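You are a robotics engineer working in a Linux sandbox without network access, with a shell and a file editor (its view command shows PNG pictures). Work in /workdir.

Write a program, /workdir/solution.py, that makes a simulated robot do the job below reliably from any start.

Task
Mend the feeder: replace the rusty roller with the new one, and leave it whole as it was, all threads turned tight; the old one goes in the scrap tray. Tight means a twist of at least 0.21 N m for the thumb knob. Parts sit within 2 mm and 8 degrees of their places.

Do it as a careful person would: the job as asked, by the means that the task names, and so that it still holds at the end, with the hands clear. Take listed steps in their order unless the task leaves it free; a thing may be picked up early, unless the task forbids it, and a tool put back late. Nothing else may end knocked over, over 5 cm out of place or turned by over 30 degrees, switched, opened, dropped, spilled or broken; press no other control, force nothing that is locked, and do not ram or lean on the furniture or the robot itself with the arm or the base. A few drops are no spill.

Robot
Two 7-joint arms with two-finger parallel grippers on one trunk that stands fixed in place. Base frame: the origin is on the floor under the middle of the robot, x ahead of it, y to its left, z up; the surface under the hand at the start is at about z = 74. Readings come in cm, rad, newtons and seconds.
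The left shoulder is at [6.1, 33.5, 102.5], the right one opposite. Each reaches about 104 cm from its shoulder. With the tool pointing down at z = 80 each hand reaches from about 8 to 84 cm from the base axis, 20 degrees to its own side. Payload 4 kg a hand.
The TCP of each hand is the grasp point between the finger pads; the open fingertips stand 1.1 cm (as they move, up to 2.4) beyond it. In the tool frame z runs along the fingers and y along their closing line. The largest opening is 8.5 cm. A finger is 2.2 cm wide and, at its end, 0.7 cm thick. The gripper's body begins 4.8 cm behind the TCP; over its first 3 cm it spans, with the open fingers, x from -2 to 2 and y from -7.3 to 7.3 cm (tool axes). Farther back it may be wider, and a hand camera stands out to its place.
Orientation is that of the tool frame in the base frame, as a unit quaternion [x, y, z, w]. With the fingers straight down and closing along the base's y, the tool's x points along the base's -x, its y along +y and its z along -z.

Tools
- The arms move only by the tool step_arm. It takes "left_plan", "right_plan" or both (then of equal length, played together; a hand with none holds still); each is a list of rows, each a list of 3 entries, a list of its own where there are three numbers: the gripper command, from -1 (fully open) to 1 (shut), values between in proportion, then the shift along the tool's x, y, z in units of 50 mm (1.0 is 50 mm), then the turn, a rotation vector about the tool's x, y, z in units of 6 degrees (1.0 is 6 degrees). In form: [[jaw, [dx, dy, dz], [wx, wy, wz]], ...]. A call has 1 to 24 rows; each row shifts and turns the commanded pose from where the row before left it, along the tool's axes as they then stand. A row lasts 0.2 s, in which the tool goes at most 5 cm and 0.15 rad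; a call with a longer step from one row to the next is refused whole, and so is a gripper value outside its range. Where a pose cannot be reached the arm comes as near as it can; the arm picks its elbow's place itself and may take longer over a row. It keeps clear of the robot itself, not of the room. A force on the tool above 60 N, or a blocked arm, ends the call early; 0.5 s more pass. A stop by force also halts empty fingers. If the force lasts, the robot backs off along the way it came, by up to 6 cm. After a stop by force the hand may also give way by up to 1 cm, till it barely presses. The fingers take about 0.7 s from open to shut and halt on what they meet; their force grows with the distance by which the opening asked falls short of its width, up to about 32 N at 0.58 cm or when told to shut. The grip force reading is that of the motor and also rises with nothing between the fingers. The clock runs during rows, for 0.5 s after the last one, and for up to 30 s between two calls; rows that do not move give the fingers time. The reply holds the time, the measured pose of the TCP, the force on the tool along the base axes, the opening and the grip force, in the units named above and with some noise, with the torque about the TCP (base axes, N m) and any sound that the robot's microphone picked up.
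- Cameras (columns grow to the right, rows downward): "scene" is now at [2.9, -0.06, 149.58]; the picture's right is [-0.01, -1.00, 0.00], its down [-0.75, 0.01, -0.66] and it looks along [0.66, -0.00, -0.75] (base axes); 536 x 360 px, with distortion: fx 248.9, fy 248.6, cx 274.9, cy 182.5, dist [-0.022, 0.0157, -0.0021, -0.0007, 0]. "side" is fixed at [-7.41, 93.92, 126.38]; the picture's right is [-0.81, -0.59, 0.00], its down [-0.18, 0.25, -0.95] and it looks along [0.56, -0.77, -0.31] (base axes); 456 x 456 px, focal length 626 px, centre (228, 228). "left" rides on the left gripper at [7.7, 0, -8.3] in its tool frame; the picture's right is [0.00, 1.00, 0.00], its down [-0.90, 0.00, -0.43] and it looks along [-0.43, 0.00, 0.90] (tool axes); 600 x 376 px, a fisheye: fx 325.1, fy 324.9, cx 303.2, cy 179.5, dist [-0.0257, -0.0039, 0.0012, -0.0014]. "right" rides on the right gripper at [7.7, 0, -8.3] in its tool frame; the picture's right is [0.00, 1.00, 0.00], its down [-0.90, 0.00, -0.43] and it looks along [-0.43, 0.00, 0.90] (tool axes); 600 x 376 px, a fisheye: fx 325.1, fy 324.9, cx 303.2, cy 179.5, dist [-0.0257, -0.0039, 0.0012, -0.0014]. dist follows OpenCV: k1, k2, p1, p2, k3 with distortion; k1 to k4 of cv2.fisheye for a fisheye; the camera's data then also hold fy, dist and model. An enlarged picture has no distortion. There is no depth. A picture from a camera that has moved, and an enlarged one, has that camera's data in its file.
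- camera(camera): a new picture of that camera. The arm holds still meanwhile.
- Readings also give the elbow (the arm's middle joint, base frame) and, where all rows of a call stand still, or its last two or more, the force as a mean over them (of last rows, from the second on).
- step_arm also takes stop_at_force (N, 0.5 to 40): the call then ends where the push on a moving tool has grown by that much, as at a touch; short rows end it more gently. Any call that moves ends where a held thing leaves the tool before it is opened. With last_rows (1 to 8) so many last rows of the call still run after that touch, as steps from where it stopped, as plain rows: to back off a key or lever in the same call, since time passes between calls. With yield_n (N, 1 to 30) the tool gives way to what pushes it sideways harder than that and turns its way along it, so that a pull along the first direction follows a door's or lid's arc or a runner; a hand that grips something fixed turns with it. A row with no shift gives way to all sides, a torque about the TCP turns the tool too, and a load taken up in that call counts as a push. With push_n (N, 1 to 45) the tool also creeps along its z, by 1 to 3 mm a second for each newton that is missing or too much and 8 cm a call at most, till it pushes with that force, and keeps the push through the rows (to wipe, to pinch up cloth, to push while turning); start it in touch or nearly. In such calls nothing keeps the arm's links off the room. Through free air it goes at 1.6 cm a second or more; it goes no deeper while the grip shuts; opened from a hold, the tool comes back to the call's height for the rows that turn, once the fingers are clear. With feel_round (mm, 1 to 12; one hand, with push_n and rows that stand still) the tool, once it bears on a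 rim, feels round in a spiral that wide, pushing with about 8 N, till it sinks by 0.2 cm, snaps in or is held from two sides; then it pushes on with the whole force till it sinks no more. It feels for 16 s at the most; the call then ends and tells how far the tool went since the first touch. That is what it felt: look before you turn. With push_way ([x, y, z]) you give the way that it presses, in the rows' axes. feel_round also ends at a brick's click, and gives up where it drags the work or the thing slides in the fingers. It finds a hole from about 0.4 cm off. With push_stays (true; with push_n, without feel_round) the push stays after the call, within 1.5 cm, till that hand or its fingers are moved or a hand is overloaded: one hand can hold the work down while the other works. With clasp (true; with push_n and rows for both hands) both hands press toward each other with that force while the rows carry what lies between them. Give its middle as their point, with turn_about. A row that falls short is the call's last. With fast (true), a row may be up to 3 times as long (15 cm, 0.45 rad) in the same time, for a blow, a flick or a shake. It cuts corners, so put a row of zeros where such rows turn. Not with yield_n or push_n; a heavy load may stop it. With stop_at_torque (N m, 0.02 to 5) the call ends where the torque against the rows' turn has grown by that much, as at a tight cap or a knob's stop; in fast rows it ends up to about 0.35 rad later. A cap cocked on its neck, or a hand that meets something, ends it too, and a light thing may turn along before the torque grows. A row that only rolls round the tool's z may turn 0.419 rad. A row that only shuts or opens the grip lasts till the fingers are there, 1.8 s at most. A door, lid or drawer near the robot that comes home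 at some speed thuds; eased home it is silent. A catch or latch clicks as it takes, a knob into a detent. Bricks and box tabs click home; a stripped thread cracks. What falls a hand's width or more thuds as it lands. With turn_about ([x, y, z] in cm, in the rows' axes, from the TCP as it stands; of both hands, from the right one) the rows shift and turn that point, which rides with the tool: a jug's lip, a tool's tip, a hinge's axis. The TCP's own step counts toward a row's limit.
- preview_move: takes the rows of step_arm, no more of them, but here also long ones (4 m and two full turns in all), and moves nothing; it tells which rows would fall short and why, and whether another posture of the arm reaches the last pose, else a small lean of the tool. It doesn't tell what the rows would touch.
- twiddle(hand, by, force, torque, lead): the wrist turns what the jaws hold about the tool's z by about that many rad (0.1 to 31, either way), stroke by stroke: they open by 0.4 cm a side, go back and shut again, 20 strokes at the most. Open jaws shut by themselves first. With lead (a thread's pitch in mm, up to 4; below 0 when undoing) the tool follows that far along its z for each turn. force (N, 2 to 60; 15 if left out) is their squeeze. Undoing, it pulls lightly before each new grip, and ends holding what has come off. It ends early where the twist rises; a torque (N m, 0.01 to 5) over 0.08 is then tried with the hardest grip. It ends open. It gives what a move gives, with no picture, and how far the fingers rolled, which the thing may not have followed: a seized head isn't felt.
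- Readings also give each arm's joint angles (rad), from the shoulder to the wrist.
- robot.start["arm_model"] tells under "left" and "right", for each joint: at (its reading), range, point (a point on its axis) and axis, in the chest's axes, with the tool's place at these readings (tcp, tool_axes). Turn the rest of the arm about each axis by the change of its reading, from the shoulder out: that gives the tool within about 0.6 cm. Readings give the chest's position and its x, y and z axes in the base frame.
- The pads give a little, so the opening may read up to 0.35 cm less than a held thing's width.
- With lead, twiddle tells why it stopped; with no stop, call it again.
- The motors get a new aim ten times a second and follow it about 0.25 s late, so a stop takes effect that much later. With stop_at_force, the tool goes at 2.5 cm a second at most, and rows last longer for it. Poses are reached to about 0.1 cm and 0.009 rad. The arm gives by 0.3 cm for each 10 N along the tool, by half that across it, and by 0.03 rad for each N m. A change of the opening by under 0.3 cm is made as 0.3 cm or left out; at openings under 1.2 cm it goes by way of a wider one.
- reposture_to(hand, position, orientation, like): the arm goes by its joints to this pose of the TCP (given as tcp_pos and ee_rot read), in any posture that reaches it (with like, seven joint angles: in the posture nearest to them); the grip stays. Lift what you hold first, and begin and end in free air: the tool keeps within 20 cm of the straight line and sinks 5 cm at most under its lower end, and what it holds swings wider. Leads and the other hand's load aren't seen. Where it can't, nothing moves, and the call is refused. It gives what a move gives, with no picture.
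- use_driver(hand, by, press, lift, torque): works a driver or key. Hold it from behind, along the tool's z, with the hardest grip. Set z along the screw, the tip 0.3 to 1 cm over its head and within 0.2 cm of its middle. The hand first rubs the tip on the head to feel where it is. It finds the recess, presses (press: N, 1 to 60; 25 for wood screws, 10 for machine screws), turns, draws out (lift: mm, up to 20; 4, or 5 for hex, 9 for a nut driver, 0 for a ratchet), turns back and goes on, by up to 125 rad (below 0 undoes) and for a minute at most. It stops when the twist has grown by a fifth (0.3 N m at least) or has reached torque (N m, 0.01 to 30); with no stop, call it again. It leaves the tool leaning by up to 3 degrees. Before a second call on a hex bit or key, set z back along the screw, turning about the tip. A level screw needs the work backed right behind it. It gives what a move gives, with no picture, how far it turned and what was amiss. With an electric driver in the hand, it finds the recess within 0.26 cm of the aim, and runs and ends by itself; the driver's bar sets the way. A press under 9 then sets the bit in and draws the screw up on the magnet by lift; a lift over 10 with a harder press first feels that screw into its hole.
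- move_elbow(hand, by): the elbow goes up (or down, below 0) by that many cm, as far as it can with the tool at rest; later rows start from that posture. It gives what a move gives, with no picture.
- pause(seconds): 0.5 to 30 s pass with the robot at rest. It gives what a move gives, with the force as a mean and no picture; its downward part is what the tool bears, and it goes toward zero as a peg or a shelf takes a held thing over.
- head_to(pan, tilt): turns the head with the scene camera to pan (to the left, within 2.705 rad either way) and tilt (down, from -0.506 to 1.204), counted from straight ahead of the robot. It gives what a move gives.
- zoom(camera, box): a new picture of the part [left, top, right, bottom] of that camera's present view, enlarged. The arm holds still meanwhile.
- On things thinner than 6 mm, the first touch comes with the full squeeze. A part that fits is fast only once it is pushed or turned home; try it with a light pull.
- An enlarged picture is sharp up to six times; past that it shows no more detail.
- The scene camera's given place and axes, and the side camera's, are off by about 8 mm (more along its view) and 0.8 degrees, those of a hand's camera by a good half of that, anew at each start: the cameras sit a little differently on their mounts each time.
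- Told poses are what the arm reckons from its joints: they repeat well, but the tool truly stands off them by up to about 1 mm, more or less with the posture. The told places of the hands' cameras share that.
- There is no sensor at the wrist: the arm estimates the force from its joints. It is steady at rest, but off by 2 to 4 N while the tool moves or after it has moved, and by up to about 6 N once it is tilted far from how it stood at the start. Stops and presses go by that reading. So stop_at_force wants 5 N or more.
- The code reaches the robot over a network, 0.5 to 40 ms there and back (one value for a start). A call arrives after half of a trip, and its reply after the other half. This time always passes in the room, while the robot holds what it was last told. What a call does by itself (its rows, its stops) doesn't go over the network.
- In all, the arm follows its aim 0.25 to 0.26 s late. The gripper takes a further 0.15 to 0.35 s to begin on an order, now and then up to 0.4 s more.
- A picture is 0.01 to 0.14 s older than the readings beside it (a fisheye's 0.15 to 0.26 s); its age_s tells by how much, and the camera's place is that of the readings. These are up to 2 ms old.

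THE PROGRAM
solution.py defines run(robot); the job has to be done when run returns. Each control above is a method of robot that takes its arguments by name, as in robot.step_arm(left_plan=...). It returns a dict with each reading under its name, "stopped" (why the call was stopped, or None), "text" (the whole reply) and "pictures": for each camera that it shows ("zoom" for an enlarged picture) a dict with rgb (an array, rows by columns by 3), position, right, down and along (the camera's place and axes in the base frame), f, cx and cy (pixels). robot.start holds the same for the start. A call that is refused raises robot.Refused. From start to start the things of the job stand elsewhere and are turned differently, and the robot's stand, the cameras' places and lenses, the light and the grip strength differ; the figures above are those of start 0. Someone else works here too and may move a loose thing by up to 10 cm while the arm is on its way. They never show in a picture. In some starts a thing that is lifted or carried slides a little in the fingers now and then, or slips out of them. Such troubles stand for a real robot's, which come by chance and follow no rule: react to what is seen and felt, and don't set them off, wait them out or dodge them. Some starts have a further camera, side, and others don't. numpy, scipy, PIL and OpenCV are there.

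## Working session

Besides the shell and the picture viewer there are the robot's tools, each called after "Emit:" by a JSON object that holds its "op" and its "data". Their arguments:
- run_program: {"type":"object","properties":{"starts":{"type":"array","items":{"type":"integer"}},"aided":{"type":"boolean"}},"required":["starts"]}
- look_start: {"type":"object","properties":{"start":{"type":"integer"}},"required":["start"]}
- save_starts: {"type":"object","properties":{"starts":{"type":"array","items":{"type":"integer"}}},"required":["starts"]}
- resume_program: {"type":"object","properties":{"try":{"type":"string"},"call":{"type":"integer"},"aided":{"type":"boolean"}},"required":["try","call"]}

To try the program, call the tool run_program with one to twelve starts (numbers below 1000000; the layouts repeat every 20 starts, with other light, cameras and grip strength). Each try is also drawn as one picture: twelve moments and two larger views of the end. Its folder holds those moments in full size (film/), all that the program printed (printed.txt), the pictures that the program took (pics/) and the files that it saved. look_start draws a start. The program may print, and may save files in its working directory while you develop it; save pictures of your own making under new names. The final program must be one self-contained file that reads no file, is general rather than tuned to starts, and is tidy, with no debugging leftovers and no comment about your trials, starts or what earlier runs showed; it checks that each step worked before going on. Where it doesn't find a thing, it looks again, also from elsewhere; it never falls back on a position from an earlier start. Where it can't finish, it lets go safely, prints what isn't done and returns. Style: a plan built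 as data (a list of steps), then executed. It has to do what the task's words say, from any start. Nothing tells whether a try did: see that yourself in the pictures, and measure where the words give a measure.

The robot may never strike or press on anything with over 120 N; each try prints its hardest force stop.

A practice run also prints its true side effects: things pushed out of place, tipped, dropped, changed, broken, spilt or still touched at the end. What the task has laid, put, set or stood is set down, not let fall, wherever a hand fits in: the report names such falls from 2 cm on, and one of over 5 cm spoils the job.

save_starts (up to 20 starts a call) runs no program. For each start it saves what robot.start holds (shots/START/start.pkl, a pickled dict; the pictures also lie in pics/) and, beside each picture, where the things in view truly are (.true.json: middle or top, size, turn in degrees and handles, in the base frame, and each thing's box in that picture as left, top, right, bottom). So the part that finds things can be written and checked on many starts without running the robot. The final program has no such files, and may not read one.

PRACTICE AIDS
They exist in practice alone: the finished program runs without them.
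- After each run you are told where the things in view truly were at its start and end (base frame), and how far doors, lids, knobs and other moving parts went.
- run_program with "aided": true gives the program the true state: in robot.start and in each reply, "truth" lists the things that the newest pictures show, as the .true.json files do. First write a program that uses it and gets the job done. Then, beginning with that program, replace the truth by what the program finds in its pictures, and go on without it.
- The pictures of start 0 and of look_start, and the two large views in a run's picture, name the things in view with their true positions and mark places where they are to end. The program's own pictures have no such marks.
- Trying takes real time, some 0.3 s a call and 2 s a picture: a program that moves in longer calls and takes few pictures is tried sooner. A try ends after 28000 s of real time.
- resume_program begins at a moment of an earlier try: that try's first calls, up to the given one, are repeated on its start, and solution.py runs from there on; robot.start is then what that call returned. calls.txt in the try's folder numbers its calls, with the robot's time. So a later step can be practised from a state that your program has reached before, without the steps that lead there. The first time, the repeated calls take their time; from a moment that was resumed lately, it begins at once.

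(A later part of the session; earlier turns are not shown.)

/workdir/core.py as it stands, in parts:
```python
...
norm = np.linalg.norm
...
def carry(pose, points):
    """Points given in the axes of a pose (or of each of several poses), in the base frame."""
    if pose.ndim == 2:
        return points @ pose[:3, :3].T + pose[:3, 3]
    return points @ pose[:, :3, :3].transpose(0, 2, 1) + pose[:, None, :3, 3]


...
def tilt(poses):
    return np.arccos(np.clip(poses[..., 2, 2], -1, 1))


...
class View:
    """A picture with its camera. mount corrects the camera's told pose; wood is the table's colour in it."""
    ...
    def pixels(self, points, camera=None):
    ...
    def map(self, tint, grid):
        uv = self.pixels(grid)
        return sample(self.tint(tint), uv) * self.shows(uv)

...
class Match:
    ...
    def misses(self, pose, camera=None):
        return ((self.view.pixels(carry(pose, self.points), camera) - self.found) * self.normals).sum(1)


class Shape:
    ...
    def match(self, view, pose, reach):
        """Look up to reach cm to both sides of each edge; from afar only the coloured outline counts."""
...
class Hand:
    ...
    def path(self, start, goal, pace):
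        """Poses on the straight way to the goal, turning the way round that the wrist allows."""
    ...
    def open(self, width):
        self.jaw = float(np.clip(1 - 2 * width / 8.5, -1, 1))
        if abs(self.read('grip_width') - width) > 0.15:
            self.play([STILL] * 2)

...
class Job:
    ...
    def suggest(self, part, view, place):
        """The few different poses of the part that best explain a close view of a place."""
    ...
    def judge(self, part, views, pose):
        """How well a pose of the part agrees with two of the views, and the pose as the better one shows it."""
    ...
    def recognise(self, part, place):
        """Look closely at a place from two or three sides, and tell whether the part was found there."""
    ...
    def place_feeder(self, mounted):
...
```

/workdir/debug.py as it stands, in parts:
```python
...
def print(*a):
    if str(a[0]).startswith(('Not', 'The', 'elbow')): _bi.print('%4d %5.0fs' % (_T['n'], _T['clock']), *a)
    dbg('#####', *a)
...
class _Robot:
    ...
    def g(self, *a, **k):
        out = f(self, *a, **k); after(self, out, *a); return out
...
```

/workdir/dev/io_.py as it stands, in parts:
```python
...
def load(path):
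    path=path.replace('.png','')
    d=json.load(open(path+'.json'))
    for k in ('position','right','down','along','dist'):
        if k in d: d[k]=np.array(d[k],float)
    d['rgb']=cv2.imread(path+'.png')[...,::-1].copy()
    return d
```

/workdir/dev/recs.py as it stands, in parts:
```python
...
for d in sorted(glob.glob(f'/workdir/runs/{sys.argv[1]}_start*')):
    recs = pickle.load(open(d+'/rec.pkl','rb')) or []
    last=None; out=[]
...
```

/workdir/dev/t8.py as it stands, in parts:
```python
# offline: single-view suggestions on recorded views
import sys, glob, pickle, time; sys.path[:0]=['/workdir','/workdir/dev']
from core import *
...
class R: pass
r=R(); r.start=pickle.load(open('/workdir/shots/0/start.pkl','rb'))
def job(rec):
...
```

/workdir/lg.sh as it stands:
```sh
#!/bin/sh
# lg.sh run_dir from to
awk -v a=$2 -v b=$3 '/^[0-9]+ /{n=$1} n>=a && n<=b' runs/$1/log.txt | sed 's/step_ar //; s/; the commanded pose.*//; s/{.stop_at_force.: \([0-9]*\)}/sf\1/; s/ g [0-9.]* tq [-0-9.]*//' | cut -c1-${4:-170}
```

```bash
cd /workdir && ./lg.sh 024_start62 94 110 330; echo; ./lg.sh 024_start59 798 807 330
```

```text
94 zoom right
     fit red 1 q 0.75 [ 39.33 -14.6   79.38] yaw -148.9 tilt 0.6
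     grip [-0.08  0.06  2.27] axis [ 8.4 -0.1] yaw -45.6
     ERR knob [0.03 0.1  0.08] yaw 0.1 true [39.3, -14.7, 79.3] -28.0 tilt 0
95 443s r 1  [ 39.56 -14.69  81.64] yaw -14.2 [1.4 8.3] F [0.7, 0.3, -2.5] w 2.92 j7 1.9 el -37  
96 447s r 14  [ 39.73 -14.35  85.29] yaw -14.3 [1.3 8.4] F [0.0, 1.5, 1.0] w 4.6 j7 1.9 el -37  
##### FORCED DROP knob wild [ 39.73 -14.35  85.29]
97 449s r 2  [ 39.76 -14.25  85.28] yaw -14.3 [1.3 8.4] F [0.7, 0.8, 1.1] w 0.0 j7 1.9 el -37  
#####   the knob has slipped out of the fingers
98 450s r 2  [ 39.76 -14.25  85.28] yaw -14.3 [1.3 8.4] F [0.7, 0.8, 0.9] w 0.8 j7 1.9 el -37  
99 454s r 16  [ 44.44 -34.73  96.98] yaw -89.8 [ 0.1 -0.2] F [-0.3, -0.1, -0.8] w 0.8 j7 1.4 el -40  
100 zoom scene
     spots knob [array([ 34.8, -23.5,  74.8])]
101 459s l 24  [ 32.41 -21.65  84.07] yaw 142.7 [-0.1  0.3] F [0.5, 0.2, -1.3] w 0.8 j7 -0.2 el 1  
102 460s l 1  [ 32.42 -21.64  84.08] yaw 142.7 [-0.1  0.3] F [0.6, 0.2, -1.1] w 0.8 j7 -0.2 el 1  
103 zoom left
     suggest 3.4s
104 465s l 16  [ 32.49 -25.59  84.07] yaw -136.7 [ 0.3 -0. ] F [1.9, 0.7, -1.8] w 0.8 j7 -1.6 el -3  
105 zoom left
     suggest 5.1s
     REC knob True s 0.73 [ 35.21 -23.45  75.53] yaw -77.7 tilt 90.7 | true ([35.2, -23.5, 75.5], 106.0, 90, 105)
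     ERR knob [0.01 0.05 0.03] yaw -0.2 true [35.2, -23.5, 75.5] 106.0 tilt 90
     ERR knob [0.01 0.05 0.03] yaw -0.2 true [35.2, -23.5, 75.5] 106.0 tilt 90
     best_grip 12 ('left', array([0.42, 0.  , 2.21]), array([-0.7 ,  0.  , -0.71]))
106 470s l 14  [ 33.04 -24.11  82.02] yaw -155.6 [  7.  -33.9] F [1.0, -1.4, -3.5] w 0.8 j7 -1.9 el -3  ["left hand out of reach, approached as far as the arm can: row 9 (row 9: the arm would meet the robot's body; short by 0.4 cm and 0.105 rad)"]
#####   the left arm did not get there: out of reach
107 471s l 6  [ 32.96 -23.68  85.52] yaw -155.6 [  7.  -33.9] F [1.2, -0.8, -4.6] w 0.8 j7 -1.9 el -2  
     ERR knob [0.01 0.05 0.03] yaw -0.2 true [35.2, -23.5, 75.5] 106.0 tilt 90
     ERR knob [0.01 0.05 0.03] yaw -0.2 true [35.2, -23.5, 75.5] 106.0 tilt 90
     best_grip 12 ('left', array([0.42, 0.  , 2.21]), array([-0.7 ,  0.  , -0.71]))
108 472s l 8  [ 32.98 -23.66  84.73] yaw -157.0 [  7.4 -35.7] F [-1.1, -1.2, -1.5] w 0.8 j7 -1.9 el -2  ["left hand out of reach, approached as far as the arm can: row 2 (row 2: the arm would meet the robot's body; short by 0.6 cm and 0.035 rad)"]
#####   the left arm did not get there: out of reach
     ERR knob [0.01 0.05 0.03] yaw -0.2 true [35.2, -23.5, 75.5] 106.0 tilt 90
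     ERR knob [0.01 0.05 0.03] yaw -0.2 true [35.2, -23.5, 75.5] 106.0 tilt 90
     best_grip 12 ('left', array([0.42, 0.  , 2.21]), array([-0.7 ,  0.  , -0.71]))
109 473s l 7  [ 33.   -23.63  84.7 ] yaw -156.9 [  7.4 -35.7] F [-0.9, -1.2, -1.6] w 0.8 j7 -1.9 el -2  ["left hand out of reach, approached as far as the arm can: row 2 (row 2: the arm would meet the robot's body; short by 1.7 cm and 0.087 rad)"]
#####   the left arm did not get there: out of reach
     ERR knob [0.01 0.05 0.03] yaw -0.2 true [35.2, -23.5, 75.5] 106.0 tilt 90
     ERR knob [0.01 0.05 0.03] yaw -0.2 true [35.2, -23.5, 75.5] 106.0 tilt 90
     best_grip 12 ('left', array([0.42, 0.  , 2.21]), array([-0.7 ,  0.  , -0.71]))
110 474s l 7  [ 33.   -23.64  84.7 ] yaw -156.9 [  7.4 -35.7] F [-1.0, -1.2, -1.5] w 0.8 j7 -1.9 el -2  ["left hand out of reach, approached as far as the arm can: row 2 (row 2: the arm would meet the robot's body; short by 1.7 cm and 0.105 rad)"]
#####   the left arm did not get there: out of reach
     ERR knob [0.01 0.05 0.03] yaw -0.2 true [35.2, -23.5, 75.5] 106.0 tilt 90
     ERR knob [0.01 0.05 0.03] yaw -0.2 true [35.2, -23.5, 75.5] 106.0 tilt 90
     best_grip 12 ('left', array([0.42, 0.  , 2.21]), array([-0.7 ,  0.  , -0.71]))

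798 zoom left
     suggest 0.9s
799 2281s l 15  [62.55 24.15 83.99] yaw 62.4 [ 0.1 -0.2] F [0.3, 0.9, -0.8] w 0.79 j7 1.8 el 33  
800 zoom left
     suggest 1.0s
801 2287s l 22  [57.99 20.89 84.  ] yaw -166.4 [-0.2  0.3] F [0.7, -1.3, -0.4] w 0.79 j7 -0.2 el 21  
802 zoom left
     suggest 1.1s
     REC knob True s 0.42 [59.12 24.72 77.32] yaw 139.2 tilt 105.5 | true ([105.9, 49.3, 1.1], 109.0, 169, 302)
     best_grip 12 None
     best_grip 1740 ('right', array([-0.62,  0.  ,  2.56]), array([-0.61,  0.  ,  0.8 ]))
803 2293s l 18  [43.88 35.53 96.9 ] yaw 90.1 [ 0.2 -0.2] F [-0.1, -0.2, -0.3] w 0.79 j7 1.6 el 35  
804 2298s r 24  [56.67 23.29 83.95] yaw -2.7 [ -2.6 -36.3] F [3.1, -1.0, -1.2] w 0.79 j7 1.6 el -3  ['right hand out of reach, approached as far as the arm can: row 23 (row 23: the arm would meet the other arm; short by 1.9 cm and 0.052 rad)']
#####   the right arm did not get there: out of reach
805 2299s r 6  [56.7  23.26 84.12] yaw -2.8 [ -2.6 -36.3] F [2.4, -0.3, -1.3] w 0.79 j7 1.6 el -3  ['right hand out of reach, approached as far as the arm can: row 1 (row 1: the arm would meet the other arm; short by 0.5 cm and 0.0 rad)']
#####   the right arm did not get there: out of reach
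806 2299s r 6  [56.7  23.25 84.09] yaw -2.8 [ -2.6 -36.3] F [2.4, -0.2, -1.2] w 0.79 j7 1.6 el -3  ['right hand out of reach, approached as far as the arm can: row 1 (row 1: the arm would meet the other arm; short by 0.6 cm and 0.0 rad)']
#####   the right arm did not get there: out of reach
807 2300s r 6  [56.69 23.25 84.09] yaw -2.8 [ -2.6 -36.3] F [2.5, -0.2, -1.3] w 0.79 j7 1.6 el -3  ['right hand out of reach, approached as far as the arm can: row 1 (row 1: the arm would meet the other arm; short by 0.6 cm and 0.0 rad)']
#####   the right arm did not get there: out of reach
```

```bash
cd /workdir && ./lg.sh 024_start54 154 200 230 | grep -v suggest; echo; ./lg.sh 024_start54 1272 1281 300| grep -v suggest; echo;  ./lg.sh 024_start56 1072 1080 300| grep -v suggest
```

```text
154 509s move_el r 0 {'by': 15} [ 55.27 -30.22  81.07] yaw -72.3 [-0.7 -0.2] F [0.2, 0.6, -3.7] w 3.95 j7 1.6 el -36  ['right hand out of reach, approached as far as the arm can: row 1']
155 511s r 9  [ 56.29 -15.71  86.45] yaw -104.5 [-1.3  0.2] F [0.1, -0.8, -1.8] w 3.95 j7 0.9 el -26  
156 515s r 14  [ 55.93 -15.32  90.15] yaw -104.5 [-1.2  0.6] F [-0.5, 0.8, 0.0] w 5.62 j7 0.9 el -26  
##### FORCED DROP new roller wild [ 55.93 -15.32  90.15]
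157 516s r 2  [ 56.01 -15.36  90.16] yaw -104.5 [-1.1  0.5] F [0.2, 1.4, -0.3] w 0.0 j7 0.9 el -26  
#####   the new roller has slipped out of the fingers
158 518s r 2  [ 56.01 -15.36  90.16] yaw -104.5 [-1.1  0.5] F [0.2, 1.3, -0.3] w 0.8 j7 0.9 el -26  
159 521s r 14  [ 44.39 -35.39  97.07] yaw -90.0 [-0.2 -0.1] F [-0.1, 0.5, -0.5] w 0.8 j7 1.6 el -35  
160 zoom scene
     spots new roller [array([ 62.2, -20. ,  79.5]), array([ 66.5, -21.2,  74.7]), array([ 62. , -48.8,  74.7])]
161 525s r 14  [ 64.73 -21.    89.47] yaw -20.9 [0.  0.1] F [-0.3, -0.3, 0.1] w 0.8 j7 2.4 el -33  
162 zoom right
163 532s r 21  [ 60.04 -21.68  89.53] yaw -141.1 [-0.3  0. ] F [0.4, 0.8, -1.0] w 0.8 j7 0.5 el -26  
164 zoom right
165 538s r 16  [ 63.55 -22.48  89.5 ] yaw -61.1 [ 0.  -0.2] F [-1.3, 0.1, -0.1] w 0.8 j7 1.8 el -32  
166 zoom right
     REC new roller False s 0.05 [ 63.02 -15.92  77.94] yaw -2.2 tilt 29.1 | true ([61.8, -19.9, 80.6], 129.0, 90, 166)
167 546s r 22  [ 63.85 -20.42  84.78] yaw 165.3 [ 0.1 -0. ] F [-0.4, 0.3, 0.6] w 0.8 j7 -0.3 el -22  
168 zoom right
169 551s r 16  [ 66.82 -18.51  84.68] yaw 85.1 [ 0.2 -0. ] F [-0.1, -0.7, 1.1] w 0.8 j7 -1.6 el -17  
170 zoom right
171 559s r 24  [ 68.32 -21.34  85.67] yaw -93.8 [-0.3  0.3] F [0.2, 0.8, -1.9] w 0.8 j7 1.3 el -28  
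172 562s r 13  [ 69.03 -22.41  84.74] yaw -23.3 [0.  0.1] F [-0.9, -0.9, 1.2] w 0.8 j7 2.4 el -32  
173 zoom right
     REC new roller False s 0.05 [ 62.7  -23.83  75.9 ] yaw 10.7 tilt 79.5 | true ([60.9, -18.8, 80.6], 129.0, 90, 173)
     spots new roller [array([ 22. , -48.2,  74.7]), array([ 79.2, -48.8,  74.7]), array([55.2, 23.2, 74.7]), array([ 63. , -10.8,  79.5]), array([60.2, -2. , 79.5]), array([ 62.8, -20.2,  79.5])]
174 570s r 20  [52.76 18.76 83.75] yaw -105.6 [11.2 -9.8] F [-0.3, -0.9, -1.2] w 0.8 j7 0.5 el -8  
175 zoom right
176 576s r 16  [56.04 19.99 84.56] yaw -25.0 [11.4 -9.7] F [-0.8, -0.1, -1.4] w 0.8 j7 1.8 el -10  
177 zoom right
178 583s r 22  [51.07 20.43 83.76] yaw -157.1 [11.1 -9.7] F [-0.6, -0.2, -0.6] w 0.8 j7 -0.3 el -5  
179 zoom right
     REC new roller False s -0.11 [52.68 22.38 76.63] yaw 90.6 tilt 78.8 | true ([60.9, -18.8, 80.6], 129.0, 90, 179)
180 591s r 21  [62.76 -7.99 89.45] yaw 95.7 [ 0.  -0.3] F [0.2, 1.8, -1.5] w 0.8 j7 -1.6 el -12  
181 zoom right
182 598s r 24  [ 64.88 -10.57  89.45] yaw -83.7 [0.1 0.2] F [0.9, -0.5, 0.3] w 0.8 j7 1.3 el -22  
183 601s r 13  [ 65.63 -11.47  89.46] yaw -12.9 [-0.   0.6] F [-0.1, 0.8, -2.0] w 0.8 j7 2.5 el -25  
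184 zoom right
185 608s r 21  [ 61.11 -12.74  89.47] yaw -132.7 [ 0.3 -0.2] F [0.1, -0.8, -0.9] w 0.8 j7 0.6 el -20  
186 zoom right
     REC new roller False s 0.06 [ 64.11 -10.62  79.88] yaw 18.1 tilt 38.2 | true ([60.9, -18.8, 80.6], 129.0, 90, 186)
187 615s r 17  [62.19 -3.99 89.48] yaw -44.2 [-0.1 -0.2] F [0.2, -0.1, -1.3] w 0.8 j7 1.8 el -20  
188 zoom right
189 622s r 22  [57.51 -2.1  89.43] yaw -176.1 [-0.1  0.2] F [-1.2, 0.2, 0.9] w 0.8 j7 -0.3 el -13  
190 zoom right
191 628s r 16  [59.59  0.77 89.56] yaw 103.6 [0.2 0. ] F [-0.6, -0.1, 0.4] w 0.8 j7 -1.6 el -8  
192 zoom right
     REC new roller False s 0.20 [58.29 -6.97 79.18] yaw 159.0 tilt 75.0 | true ([60.9, -18.8, 80.6], 129.0, 90, 192)
193 634s r 17  [ 56.04 -15.45 108.99] yaw -160.4 [-0.3 -0.1] F [-0.4, -0.1, -1.2] w 0.8 j7 0.1 el -22  
194 camera right
     spots new roller [array([53. , 41. , 74.7]), array([53. , 26.2, 74.7]), array([ 29.5, -31. ,  74.7]), array([ 55.8, -10. ,  79.5]), array([ 55.5, -21. ,  79.5]), array([ 63.5, -21.2,  79.5])]
195 638s r 14  [ 44.34 -35.36  96.88] yaw -90.0 [ 0. -0.] F [0.2, 0.0, -0.4] w 0.8 j7 1.7 el -32  
196 641s l 13  [52.31 42.3  85.33] yaw 43.6 [  2.1 -14.8] F [-1.4, 0.3, -0.2] w 8.51 j7 2.5 el 39  
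197 zoom left
198 644s move_el l 0 {'by': 15} [52.31 42.29 85.33] yaw 43.6 [  2.2 -14.7] F [-1.6, 0.2, -0.1] w 8.51 j7 2.5 el 39  ['left hand out of reach, approached as far as the arm can: row 1']
199 648s l 21  [49.13 41.62 84.68] yaw 163.8 [ 1.4 -7.5] F [-0.1, -0.5, -0.8] w 8.51 j7 0.9 el 30  
200 zoom left

1272 zoom right
1273 4097s r 16  [ 66.81 -14.34  89.55] yaw -54.3 [0.  0.3] F [-3.0, 1.0, -0.1] w 0.8 j7 2.2 el -16  
1274 zoom right
1275 4104s r 22  [ 62.49 -11.55  89.54] yaw 173.5 [ 0.2 -0. ] F [-0.2, -0.5, 1.2] w 0.8 j7 0.0 el -8  
1276 zoom right
     REC new roller False s 0.09 [ 64.01 -10.89  78.78] yaw 24.4 tilt 25.9 | true ([60.9, -18.8, 80.6], 129.0, 90, 1276)
1277 4109s r 10  [62.68 -6.06 94.56] yaw -154.0 [ 3.2 -6.8] F [-0.7, -0.4, -0.9] w 0.8 j7 0.5 el -8  
1278 camera right
     spots new roller [array([ 91.8, -32.2,  74.7]), array([52. , 31.8, 74.7]), array([ 81. , -13. ,  74.7]), array([ 55.8, -18.5,  79.5]), array([ 59.8, -14.8,  79.5]), array([ 63.2, -20.5,  79.5])]
1279 4115s r 24  [ 87.37 -30.43  89.14] yaw 73.8 [  0.9 -31.8] F [-3.3, -0.5, -2.4] w 0.8 j7 -1.3 el -18 stopped in row 24 (right hand): the force on the tool passed its limit at 60 N (the readin 
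#####   the right arm did not get there: stopped in row 24 (right hand): the force on the tool passed its limit at 60 N (the readings are from after the stop)
1280 4117s r 7  [ 85.47 -29.75  92.77] yaw 73.8 [  0.8 -31.8] F [0.1, -0.6, -3.2] w 0.8 j7 -1.3 el -17  
1281 4122s r 24  [ 52.88 -34.13  96.  ] yaw -130.6 [ 0.3 -6.7] F [-0.2, -0.2, -1.1] w 0.8 j7 1.4 el -22  

1072 3104s l 16  [72.29 18.71 84.09] yaw 59.6 [-1.6 -7.3] F [-0.9, 0.9, 0.2] w 4.77 j7 2.1 el 20  
1073 zoom left
1074 3110s l 23  [69.01 15.09 84.14] yaw -169.0 [ 0.  -0.1] F [0.1, 0.3, 0.9] w 4.77 j7 -0.1 el 13  
1075 zoom left
     REC knob False s 0.30 [70.49 20.6  76.72] yaw 1.6 tilt 106.8 | true ([106.8, -16.9, 1.5], -149.0, 90, 1075)
1076 3117s l 23  [ 37.5  -25.4   94.07] yaw 118.3 [-13.5  -7.1] F [1.4, 0.4, 0.1] w 4.77 j7 0.3 el 3  
1077 camera left
     spots knob [array([75.8, 45.5, 74.8]), array([ 24. , -34.8,  74.8]), array([65.2, 11.2, 74.8])]
1078 3119s l 24  [ 39.92 -19.44  93.61] yaw 132.7 [ -4.5 -14.5] F [1.3, 1.1, 0.3] w 4.77 j7 0.1 el 3 stopped in row 7 (left hand): the force on the tool passed its limit at 63 N (the readings 
#####   the left arm did not get there: stopped in row 7 (left hand): the force on the tool passed its limit at 63 N (the readings are from after the stop) (hand on the other arm)
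1079 3125s l 24  [43.08 35.33 94.78] yaw 90.6 [-2.1  1.6] F [1.3, 0.6, 1.7] w 4.77 j7 2.0 el 27  
1080 3127s repostu l 0 {'position': [np.float64(43.97), np.float64(35.55), np.float64(97.02000174402933)], 'like': [np.float64(-0.05258306161094172), 0.3, 0, 1.7, 0, 1.1, np.float64(1.6233793884058385)], 'orientation': [np.float64(-0.7071067811865475), np.float64(0.7071067811865477), np.float64(0.0)
```

```bash
cd /workdir && ls runs/024_start54/pics | sed -n 60,110p | tr '\n' ' '; head -c 900 runs/024_start54/calls.txt; cat dev/io_.py; cat mont.py
```

```text
1000_zoom.png 1002_right.json 1002_right.png 1005_zoom.json 1005_zoom.png 1007_zoom.json 1007_zoom.png 1009_zoom.json 1009_zoom.png 1011_zoom.json 1011_zoom.png 1013_zoom.json 1013_zoom.png 1016_zoom.json 1016_zoom.png 1018_zoom.json 1018_zoom.png 1020_zoom.json 1020_zoom.png 1022_zoom.json 1022_zoom.png 1024_zoom.json 1024_zoom.png 1027_zoom.json 1027_zoom.png 1029_zoom.json 1029_zoom.png 1032_zoom.json 1032_zoom.png 1034_zoom.json 1034_zoom.png 1036_zoom.json 1036_zoom.png 1039_zoom.json 1039_zoom.png 103_zoom.json 103_zoom.png 1041_zoom.json 1041_zoom.png 1043_zoom.json 1043_zoom.png 1045_right.json 1045_right.png 1048_zoom.json 1048_zoom.png 1050_zoom.json 1050_zoom.png 1053_zoom.json 1053_zoom.png 1056_zoom.json 1056_zoom.png 1 13.4 s reposture_to
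2 16.6 s reposture_to
3 16.6 s zoom
4 16.6 s zoom
5 20.3 s step_arm
6 20.3 s zoom
7 22.5 s step_arm
8 22.5 s zoom
9 26.6 s step_arm
10 26.6 s zoom
11 28.6 s step_arm
12 28.6 s zoom
13 31.0 s step_arm
14 33.1 s step_arm
15 34.2 s step_arm
16 38.4 s step_arm
17 39.7 s step_arm
18 42.7 s step_arm
19 47.6 s step_arm
20 47.6 s zoom
21 49.9 s step_arm
22 49.9 s zoom
23 54.2 s step_arm
24 54.2 s zoom
25 56.4 s step_arm
26 56.4 s zoom
27 61.6 s step_arm
28 61.6 s zoom
29 61.7 s zoom
30 65.4 s step_arm
31 65.4 s zoom
32 70.5 s step_arm
33 70.5 s zoom
34 74.5 s step_arm
35 77.4 s step_arm
36 78.9 s step_arm
37 78.9 s zoom
38 81.9 s step_arm
39 82.8 s step_arm
40 160.4 s twiddle
41 230.3 s twiddle
42 299.6 s twiddle
43 300.3 s step_arm
44 301.6 s step_arm
45 303.5 s step_arm
46 303.5 s zoom
47 304.7 s move_elbow
48 309.4 s step_arm
49 309.4 s zoom
50 310.4 s step_arm
51 312.3 import json, cv2, numpy as np
def load(path):
    path=path.replace('.png','')
    d=json.load(open(path+'.json'))
    for k in ('position','right','down','along','dist'):
        if k in d: d[k]=np.array(d[k],float)
    d['rgb']=cv2.imread(path+'.png')[...,::-1].copy()
    return d
import sys,cv2,numpy as np,glob
def mont(files,out,cols=3,h=480,flip=False):
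    ims=[]
    for f in files:
        im=cv2.imread(f) if isinstance(f,str) else f
        if flip: im=im[::-1,::-1].copy()
        im=cv2.resize(im,(int(im.shape[1]*h/im.shape[0]),h),interpolation=cv2.INTER_AREA if im.shape[0]>h else cv2.INTER_CUBIC)
        if isinstance(f,str): cv2.putText(im,'/'.join(f.split('/')[-3::2])[:-4],(4,14),0,0.45,(0,255,255),1)
        ims.append(im)
    W=max(i.shape[1] for i in ims)
    ims=[np.pad(i,((0,0),(0,W-i.shape[1]),(0,0))) for i in ims]
    while len(ims)%cols: ims.append(np.zeros_like(ims[0]))
    cv2.imwrite(out,np.vstack([np.hstack(ims[i:i+cols]) for i in range(0,len(ims),cols)]))
if __name__=='__main__':
    mont(sys.argv[4:],sys.argv[1],int(sys.argv[2]),int(sys.argv[3]))
```

```bash
cd /workdir && P=runs/024_start54/pics; python3 mont.py v/a.png 3 400 $P/162_zoom.png $P/164_zoom.png $P/166_zoom.png $P/168_zoom.png $P/170_zoom.png $P/173_zoom.png; python3 mont.py v/b.png 1 500 $P/160_zoom.png $P/1278_right.png; grep leaflets runs/024_start54/log.txt
```

```text
     leaflets [('[81.25 -3.25 74.  ] yaw -87.8 tilt 22.9', np.float64(-20.3), np.float64(22.6)), ('[75.5 45.5 74. ] yaw -90.0 tilt 22.9', np.float64(-14.9), np.float64(3.4))]
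     leaflets [('[81.5  -4.5  73.99] yaw -87.3 tilt 22.9', np.float64(-21.5), np.float64(21.5)), ('[75.5  45.25 73.99] yaw -90.0 tilt 22.9', np.float64(-15.0), np.float64(3.2))][ WARN:0@0.039] global loadsave.cpp:275 findDecoder imread_('runs/024_start54/pics/168_zoom.png'): can't open/read file: check file path/integrity
Traceback (most recent call last):
  File "/workdir/mont.py", line 15, in <module>
    mont(sys.argv[4:],sys.argv[1],int(sys.argv[2]),int(sys.argv[3]))
    ~~~~^^^^^^^^^^^^^^^^^^^^^^^^^^^^^^^^^^^^^^^^^^^^^^^^^^^^^^^^^^^^
  File "/workdir/mont.py", line 7, in mont
    im=cv2.resize(im,(int(im.shape[1]*h/im.shape[0]),h),interpolation=cv2.INTER_AREA if im.shape[0]>h else cv2.INTER_CUBIC)
                          ^^^^^^^^
AttributeError: 'NoneType' object has no attribute 'shape'
[ WARN:0@0.007] global loadsave.cpp:275 findDecoder imread_('runs/024_start54/pics/160_zoom.png'): can't open/read file: check file path/integrity
Traceback (most recent call last):
  File "/workdir/mont.py", line 15, in <module>
    mont(sys.argv[4:],sys.argv[1],int(sys.argv[2]),int(sys.argv[3]))
    ~~~~^^^^^^^^^^^^^^^^^^^^^^^^^^^^^^^^^^^^^^^^^^^^^^^^^^^^^^^^^^^^
  File "/workdir/mont.py", line 7, in mont
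    im=cv2.resize(im,(int(im.shape[1]*h/im.shape[0]),h),interpolation=cv2.INTER_AREA if im.shape[0]>h else cv2.INTER_CUBIC)
                          ^^^^^^^^
AttributeError: 'NoneType' object has no attribute 'shape'
```

View /workdir/v/a.png

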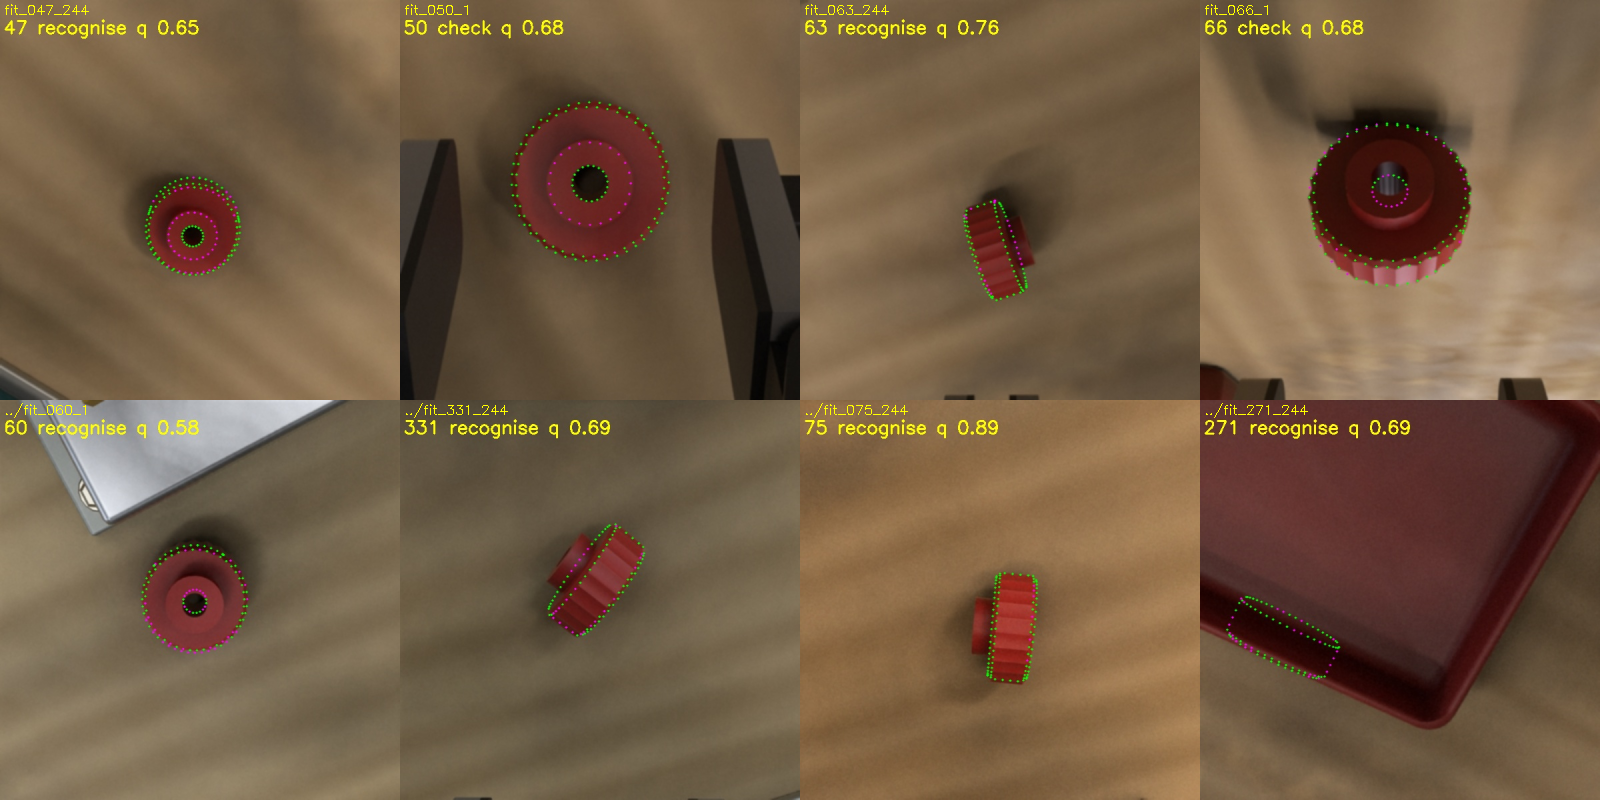

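View /workdir/v/b.png

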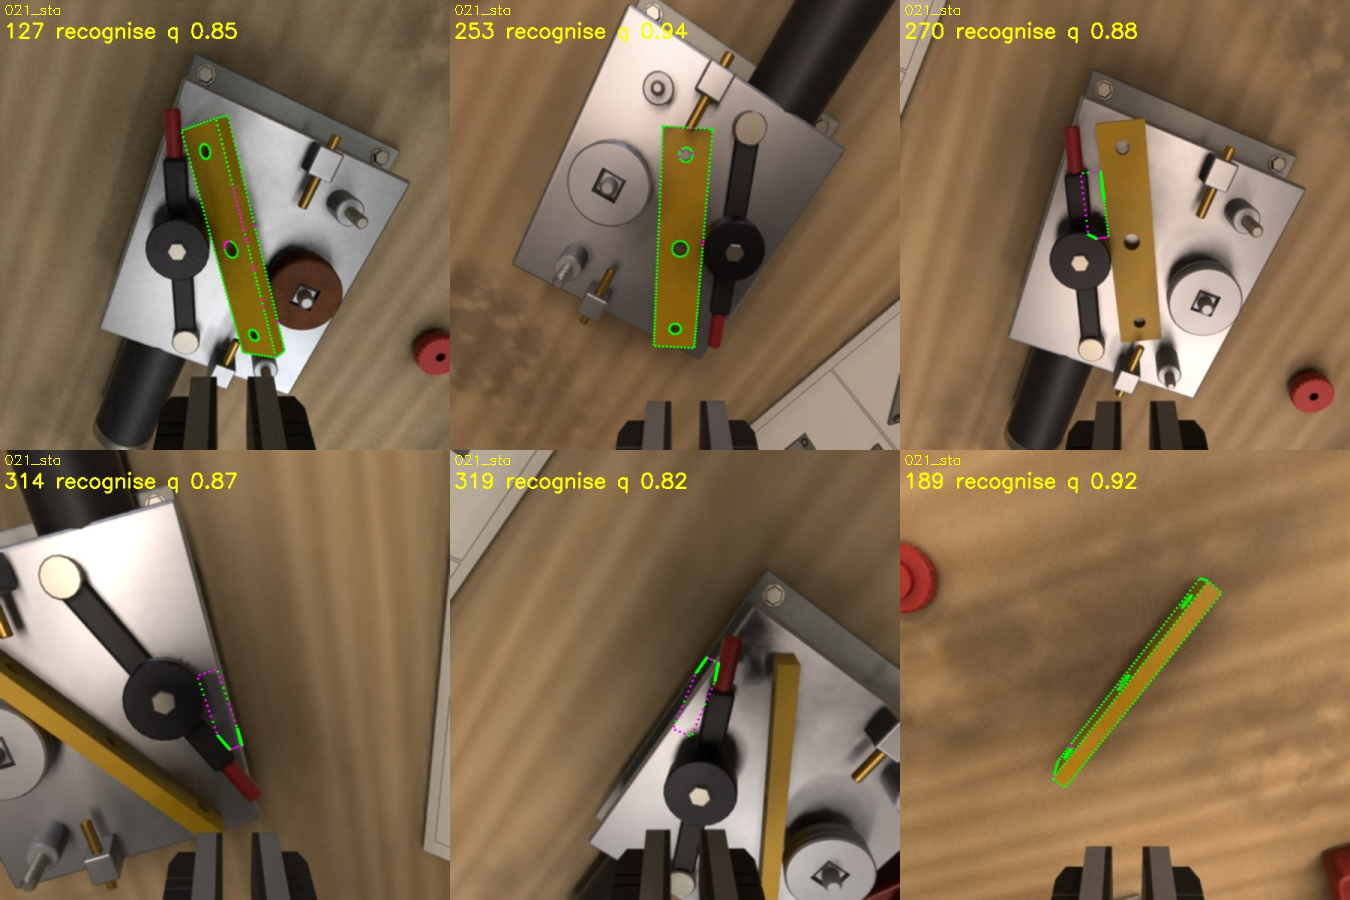

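```bash
cd /workdir && ls runs/024_start54/pics/*.png | xargs -n1 basename | sort -n | head -30 | tr '\n' ' '; echo; grep -c "zoom\|camera" runs/024_start54/calls.txt; ls runs/024_start54/pics/*.png | wc -l; grep -n "zoom\|camera" runs/024_start54/calls.txt | head -20 | tr '\n' ' '; echo; grep "^[0-9]* zoom\|^[0-9]* camera" runs/024_start54/log.txt | head -20 | tr '\n' ' '; ls runs/024_start54/pics/*.png | xargs -n1 basename | sort -n | awk -F_ '$1>150 && $1<200' | tr '\n' ' '
```

```text
000_left.png 000_right.png 000_scene.png 000_side.png 004_zoom.png 005_zoom.png 008_zoom.png 010_zoom.png 013_zoom.png 015_zoom.png 026_zoom.png 028_zoom.png 031_zoom.png 033_zoom.png 036_zoom.png 037_zoom.png 039_zoom.png 042_zoom.png 047_zoom.png 060_zoom.png 063_zoom.png 070_zoom.png 073_zoom.png 078_zoom.png 081_zoom.png 087_zoom.png 089_zoom.png 092_zoom.png 098_zoom.png 103_zoom.png 
624
628
3:3 16.6 s zoom 4:4 16.6 s zoom 6:6 20.3 s zoom 8:8 22.5 s zoom 10:10 26.6 s zoom 12:12 28.6 s zoom 20:20 47.6 s zoom 22:22 49.9 s zoom 24:24 54.2 s zoom 26:26 56.4 s zoom 28:28 61.6 s zoom 29:29 61.7 s zoom 31:31 65.4 s zoom 33:33 70.5 s zoom 37:37 78.9 s zoom 46:46 303.5 s zoom 49:49 309.4 s zoom 55:55 317.7 s zoom 58:58 321.9 s zoom 63:63 329.6 s zoom 
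3 zoom scene 4 zoom scene 6 zoom right 8 zoom right 10 zoom right 12 zoom right 20 zoom left 22 zoom left 24 zoom left 26 zoom left 28 zoom scene 29 zoom scene 31 zoom left 33 zoom left 37 zoom right 46 zoom right 49 zoom right 55 zoom right 58 zoom right 63 zoom right 152_zoom.png 155_zoom.png 162_zoom.png 164_zoom.png 166_zoom.png 171_zoom.png 176_zoom.png 183_zoom.png 186_zoom.png 188_zoom.png 190_zoom.png 192_zoom.png 194_zoom.png 198_zoom.png 
```

```bash
cd /workdir && cat > dev/pic.py <<'E'
import glob, os, sys, functools
@functools.lru_cache(None)
def table(run):
    d='/workdir/runs/'+run
    files=sorted((f for f in glob.glob(d+'/pics/*.png') if not os.path.basename(f).startswith('000')), key=lambda f:int(os.path.basename(f).split('_')[0]))
    calls=[int(l.split()[0]) for l in open(d+'/calls.txt') if l.split()[-1] in('zoom','camera')]
    return dict(zip(calls,files))
def pic(run,n): return table(run)[n]
if __name__=='__main__':
    print(' '.join(pic(sys.argv[1],int(n)) for n in sys.argv[2:]))
E
python3 mont.py v/a.png 3 400 $(python3 dev/pic.py 024_start54 162 164 166 168 170 173) && python3 mont.py v/b.png 1 500 $(python3 dev/pic.py 024_start54 160 1278)
```

```text
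(no output)
```

View /workdir/v/a.png

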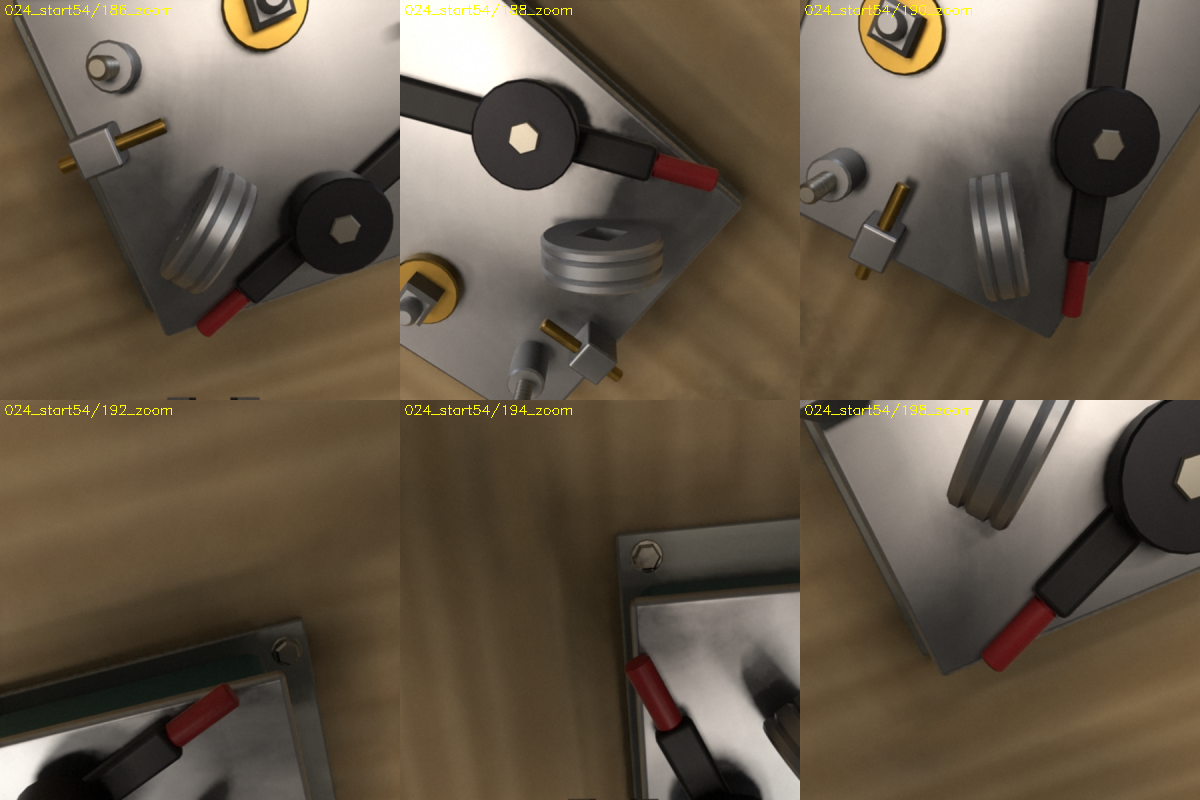

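View /workdir/v/b.png

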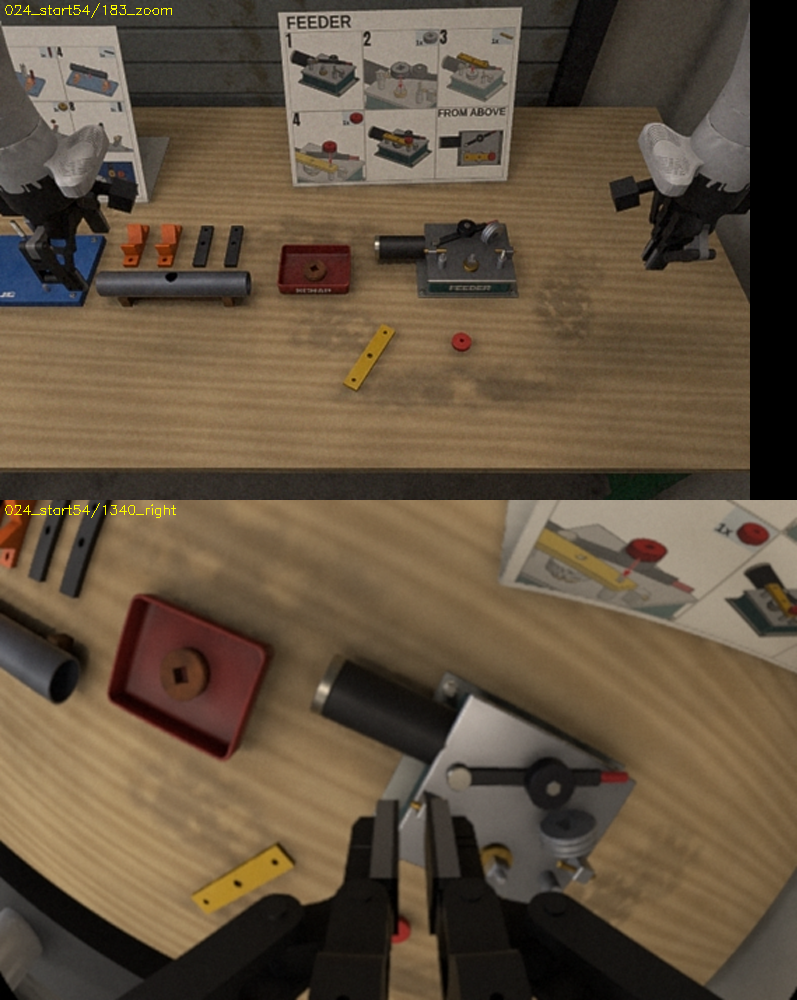

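```bash
cd /workdir && cat > dev/t9.py <<'E'
# offline: replay recognise() calls on recorded views
import sys, glob, pickle, time, os; sys.path[:0]=['/workdir','/workdir/dev']
os.environ['OMP_NUM_THREADS']=os.environ['OPENBLAS_NUM_THREADS']='1'
from core import *
cv2.setNumThreads(1)
from io_ import load
from pic import pic
import multiprocessing as mp
np.set_printoptions(suppress=True)
class R: pass
r=R(); r.start=pickle.load(open('/workdir/shots/0/start.pkl','rb'))
def calls(runs):
    out=[]
    for d in sorted(sum((glob.glob('/workdir/runs/%s*'%x) for x in runs),[])):
        run=os.path.basename(d); groups={}
        for rec in pickle.load(open(d+'/rec.pkl','rb')) or []:
            rec['run']=run; groups.setdefault(rec['call'],[]).append(rec)
        out+=[g for g in groups.values() if len(g)>1]
    return out
def view(rec):
    v=View(load(pic(rec['run'],rec['n'])),wood=rec['wood']); v.pose=rec['cam']; return v
def dist(g):
    t=g[-1]['truth']
    return 99 if t is None else norm(np.array(t['centre'])-g[0]['place'])
def job(rec):
    j=Job(r); j.place_feeder(rec['home'])
    for p in j.parts: p.lost=True
    return j, [p for p in j.parts+[j.tray] if p.name==rec['part']][0]
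def draw(shape, view, pose, text):
    im = np.clip(view.rgb[..., ::-1] * (130.0 / view.wood[2]), 0, 255).astype(np.uint8).copy()
    m = shape.match(view, pose, 0.04)
    if m:
        for u, w, d in zip(view.pixels(carry(pose, m.points)), m.weights, m.misses(pose)):
            cv2.circle(im, tuple(int(c) for c in np.round(u * 16)), 22, (0, 255, 0) if w > 0.5 and abs(d) < 0.03 else (255, 0, 255), -1, cv2.LINE_AA, 4)
    cv2.putText(im, text, (5, 40), 0, 0.9, (0, 255, 255), 2)
    return im
def one(g):
    j,part=job(g[0]); views=[]; poses=[]; res=[]; t0=time.time()
    for rec in g:
        views.append(view(rec)); poses+=j.suggest(part,views[-1],rec['place'])
        if len(views)>1:
            s,v,p=max((j.judge(part,views,p) for p in poses),key=lambda x:x[0]); t=rec['truth']
            err=99 if t is None else norm(p[:3,3]-t['centre']); tl=np.degrees(tilt(p)); tt=t['tilt'] if t else 0
            dt=abs(tl-tt) if not part.two_faced else abs(min(tl,180-tl)-min(tt,180-tt))
            res.append((s,err,dt))
            if s>0.6: break
    name='%s_%d'%(g[0]['run'].replace('_start','s'),g[0]['n'])
    cv2.imwrite('/workdir/v/rec/%s.jpg'%name,draw(part.shape,v,p,'%s %.2f'%(name,s)))
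    mv=0 if g[0]['truth'] is None else norm(np.subtract(g[0]['truth']['centre'],g[-1]['truth']['centre']))
    return dict(name=name,part=part.name,d=dist(g),res=res,t=time.time()-t0,truth=g[-1]['truth'],moved=mv)
def run(gs):
    os.makedirs('/workdir/v/rec',exist_ok=True)
    with mp.Pool(2) as P: return P.map(one,gs,1)
def show(o):
    print(o['name'],o['part'],'d %.1f mv %.1f'%(o['d'],o['moved']),o['truth'] and (o['truth']['centre'][2],o['truth']['tilt']),' | '.join('s %.2f e %.2f dt %.0f'%x for x in o['res']),'%.0fs'%o['t'])
if __name__=='__main__':
    G=calls(['024'])
    import collections
    print(collections.Counter((g[0]['part'],bool(dist(g)<5.5)) for g in G))
E
python3 dev/t9.py; grep -h "REC" runs/024_start{52,53,55,57,58,60,62}/log.txt | awk '{print}' | cut -c6-140 | grep -v "True s 0\.[789]"
```

```text
Counter({('knob', False): 847, ('new roller', False): 146, ('new roller', True): 46, ('bar', True): 38, ('knob', True): 31, ('rusty roller', True): 13, ('scrap tray', True): 12, ('bar', False): 6, ('rusty roller', False): 2})
REC rusty roller True s 0.69 [53.19 15.01 75.  ] yaw 60.7 tilt 1.1 | true ([53.2, 15.1, 75.1], -30.0, 0, 160)
REC knob True s 0.64 [49.91 -0.21 75.53] yaw -26.1 tilt 90.3 | true ([50.0, -0.2, 75.5], -26.0, 90, 90)
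REC rusty roller True s 0.63 [61.82 22.55 76.31] yaw 81.5 tilt 89.6 | true ([61.9, 22.6, 76.4], -97.0, 90, 145)
REC knob True s 0.65 [56.91  4.3  75.52] yaw 77.9 tilt 90.2 | true ([56.9, 4.2, 75.5], -104.0, 90, 58)
REC knob False s 0.21 [60.09 20.99 77.41] yaw 21.9 tilt 71.5 | true ([61.2, -5.7, 87.7], -31.0, 0, 334)
```

```bash
cd /workdir && python3 mont.py v/a.png 3 500 $(python3 dev/pic.py 024_start54 173 166) $(python3 dev/pic.py 024_start58 145) && cat > dev/t9b.py <<'E'
from t9 import *
G=[g for g in calls(['024']) if dist(g)<5.5 and g[0]['part']=='new roller']
G=[g for g in G if g[0]['run']!='024_start54']+[g for g in G if g[0]['run']=='024_start54' and dist(g)<3.5][:14]
for o in run(G): show(o)
E
cd dev && time python3 t9b.py
```

```text
024s52_178 new roller d 0.2 mv 0.0 (74.7, 0) s 0.73 e 0.20 dt 1 5s
024s52_194 new roller d 0.4 mv 0.0 (74.7, 0) s 0.76 e 0.19 dt 1 5s
024s52_214 new roller d 0.0 mv 0.0 (74.7, 0) s 0.75 e 0.20 dt 1 5s
024s53_213 new roller d 0.5 mv 0.0 (74.7, 0) s 0.86 e 0.24 dt 1 5s
024s53_230 new roller d 0.5 mv 0.0 (74.7, 0) s 0.77 e 0.25 dt 1 4s
024s53_249 new roller d 0.4 mv 0.0 (74.7, 0) s 0.84 e 0.24 dt 1 5s
024s55_181 new roller d 0.2 mv 0.0 (74.7, 0) s 0.81 e 0.24 dt 1 4s
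024s55_195 new roller d 0.2 mv 0.0 (74.7, 0) s 0.77 e 0.21 dt 1 5s
024s56_184 new roller d 0.2 mv 0.0 (74.7, 0) s 0.88 e 0.17 dt 1 5s
024s57_262 new roller d 0.5 mv 0.0 (74.7, 0) s 0.75 e 0.18 dt 1 5s
024s58_150 new roller d 0.7 mv 0.0 (74.7, 0) s 0.79 e 0.21 dt 1 5s
024s59_131 new roller d 1.0 mv 0.0 (74.7, 0) s 0.80 e 0.30 dt 1 5s
024s59_145 new roller d 0.9 mv 0.0 (74.7, 0) s 0.81 e 0.30 dt 1 4s
024s59_161 new roller d 0.9 mv 0.0 (74.7, 0) s 0.78 e 0.29 dt 1 5s
024s60_237 new roller d 0.2 mv 0.0 (74.7, 0) s 0.82 e 0.24 dt 1 4s
024s60_254 new roller d 0.3 mv 0.0 (74.7, 0) s 0.80 e 0.18 dt 1 5s
024s60_273 new roller d 0.2 mv 0.0 (74.7, 0) s 0.84 e 0.20 dt 1 4s
024s61_203 new roller d 0.5 mv 0.0 (74.7, 0) s 0.79 e 0.22 dt 1 5s
024s63_250 new roller d 0.5 mv 0.0 (74.7, 0) s 0.77 e 0.18 dt 1 4s
024s54_129 new roller d 0.3 mv 0.0 (74.7, 0) s 0.79 e 0.17 dt 1 4s
024s54_142 new roller d 0.5 mv 0.0 (74.7, 0) s 0.79 e 0.16 dt 1 4s
024s54_162 new roller d 1.2 mv 0.0 (80.6, 90) s 0.05 e 4.94 dt 61 | s 0.05 e 4.94 dt 61 6s
024s54_399 new roller d 1.6 mv 0.0 (80.6, 90) s 0.03 e 1.66 dt 58 | s 0.07 e 3.67 dt 54 6s
024s54_466 new roller d 3.1 mv 0.0 (80.6, 90) s 0.03 e 1.18 dt 1 | s 0.22 e 1.50 dt 2 6s
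024s54_622 new roller d 1.6 mv 0.0 (80.6, 90) s 0.05 e 0.67 dt 33 | s 0.05 e 0.67 dt 33 7s
024s54_689 new roller d 3.1 mv 0.0 (80.6, 90) s 0.11 e 0.79 dt 3 | s 0.24 e 1.25 dt 0 6s
024s54_872 new roller d 1.2 mv 0.0 (80.6, 90) s -0.01 e 1.55 dt 68 | s -0.01 e 1.55 dt 68 7s
024s54_893 new roller d 2.4 mv 0.0 (80.6, 90) s 0.12 e 5.89 dt 6 | s 0.12 e 5.89 dt 6 6s
024s54_1108 new roller d 1.2 mv 0.0 (80.6, 90) s -0.04 e 1.31 dt 54 | s -0.03 e 1.27 dt 54 7s
024s54_1137 new roller d 2.4 mv 0.0 (80.6, 90) s 0.04 e 1.58 dt 57 | s 0.12 e 5.44 dt 6 7s
024s54_1164 new roller d 1.2 mv 0.0 (80.6, 90) s 0.03 e 1.28 dt 56 | s 0.05 e 1.32 dt 56 7s
024s54_1195 new roller d 2.4 mv 0.0 (80.6, 90) s 0.14 e 5.87 dt 6 | s 0.15 e 0.28 dt 1 7s
024s54_1285 new roller d 1.4 mv 0.0 (80.6, 90) s 0.06 e 1.60 dt 51 | s 0.06 e 1.60 dt 51 7s
real	1m29.025s
user	2m52.776s
sys	0m0.585s
```

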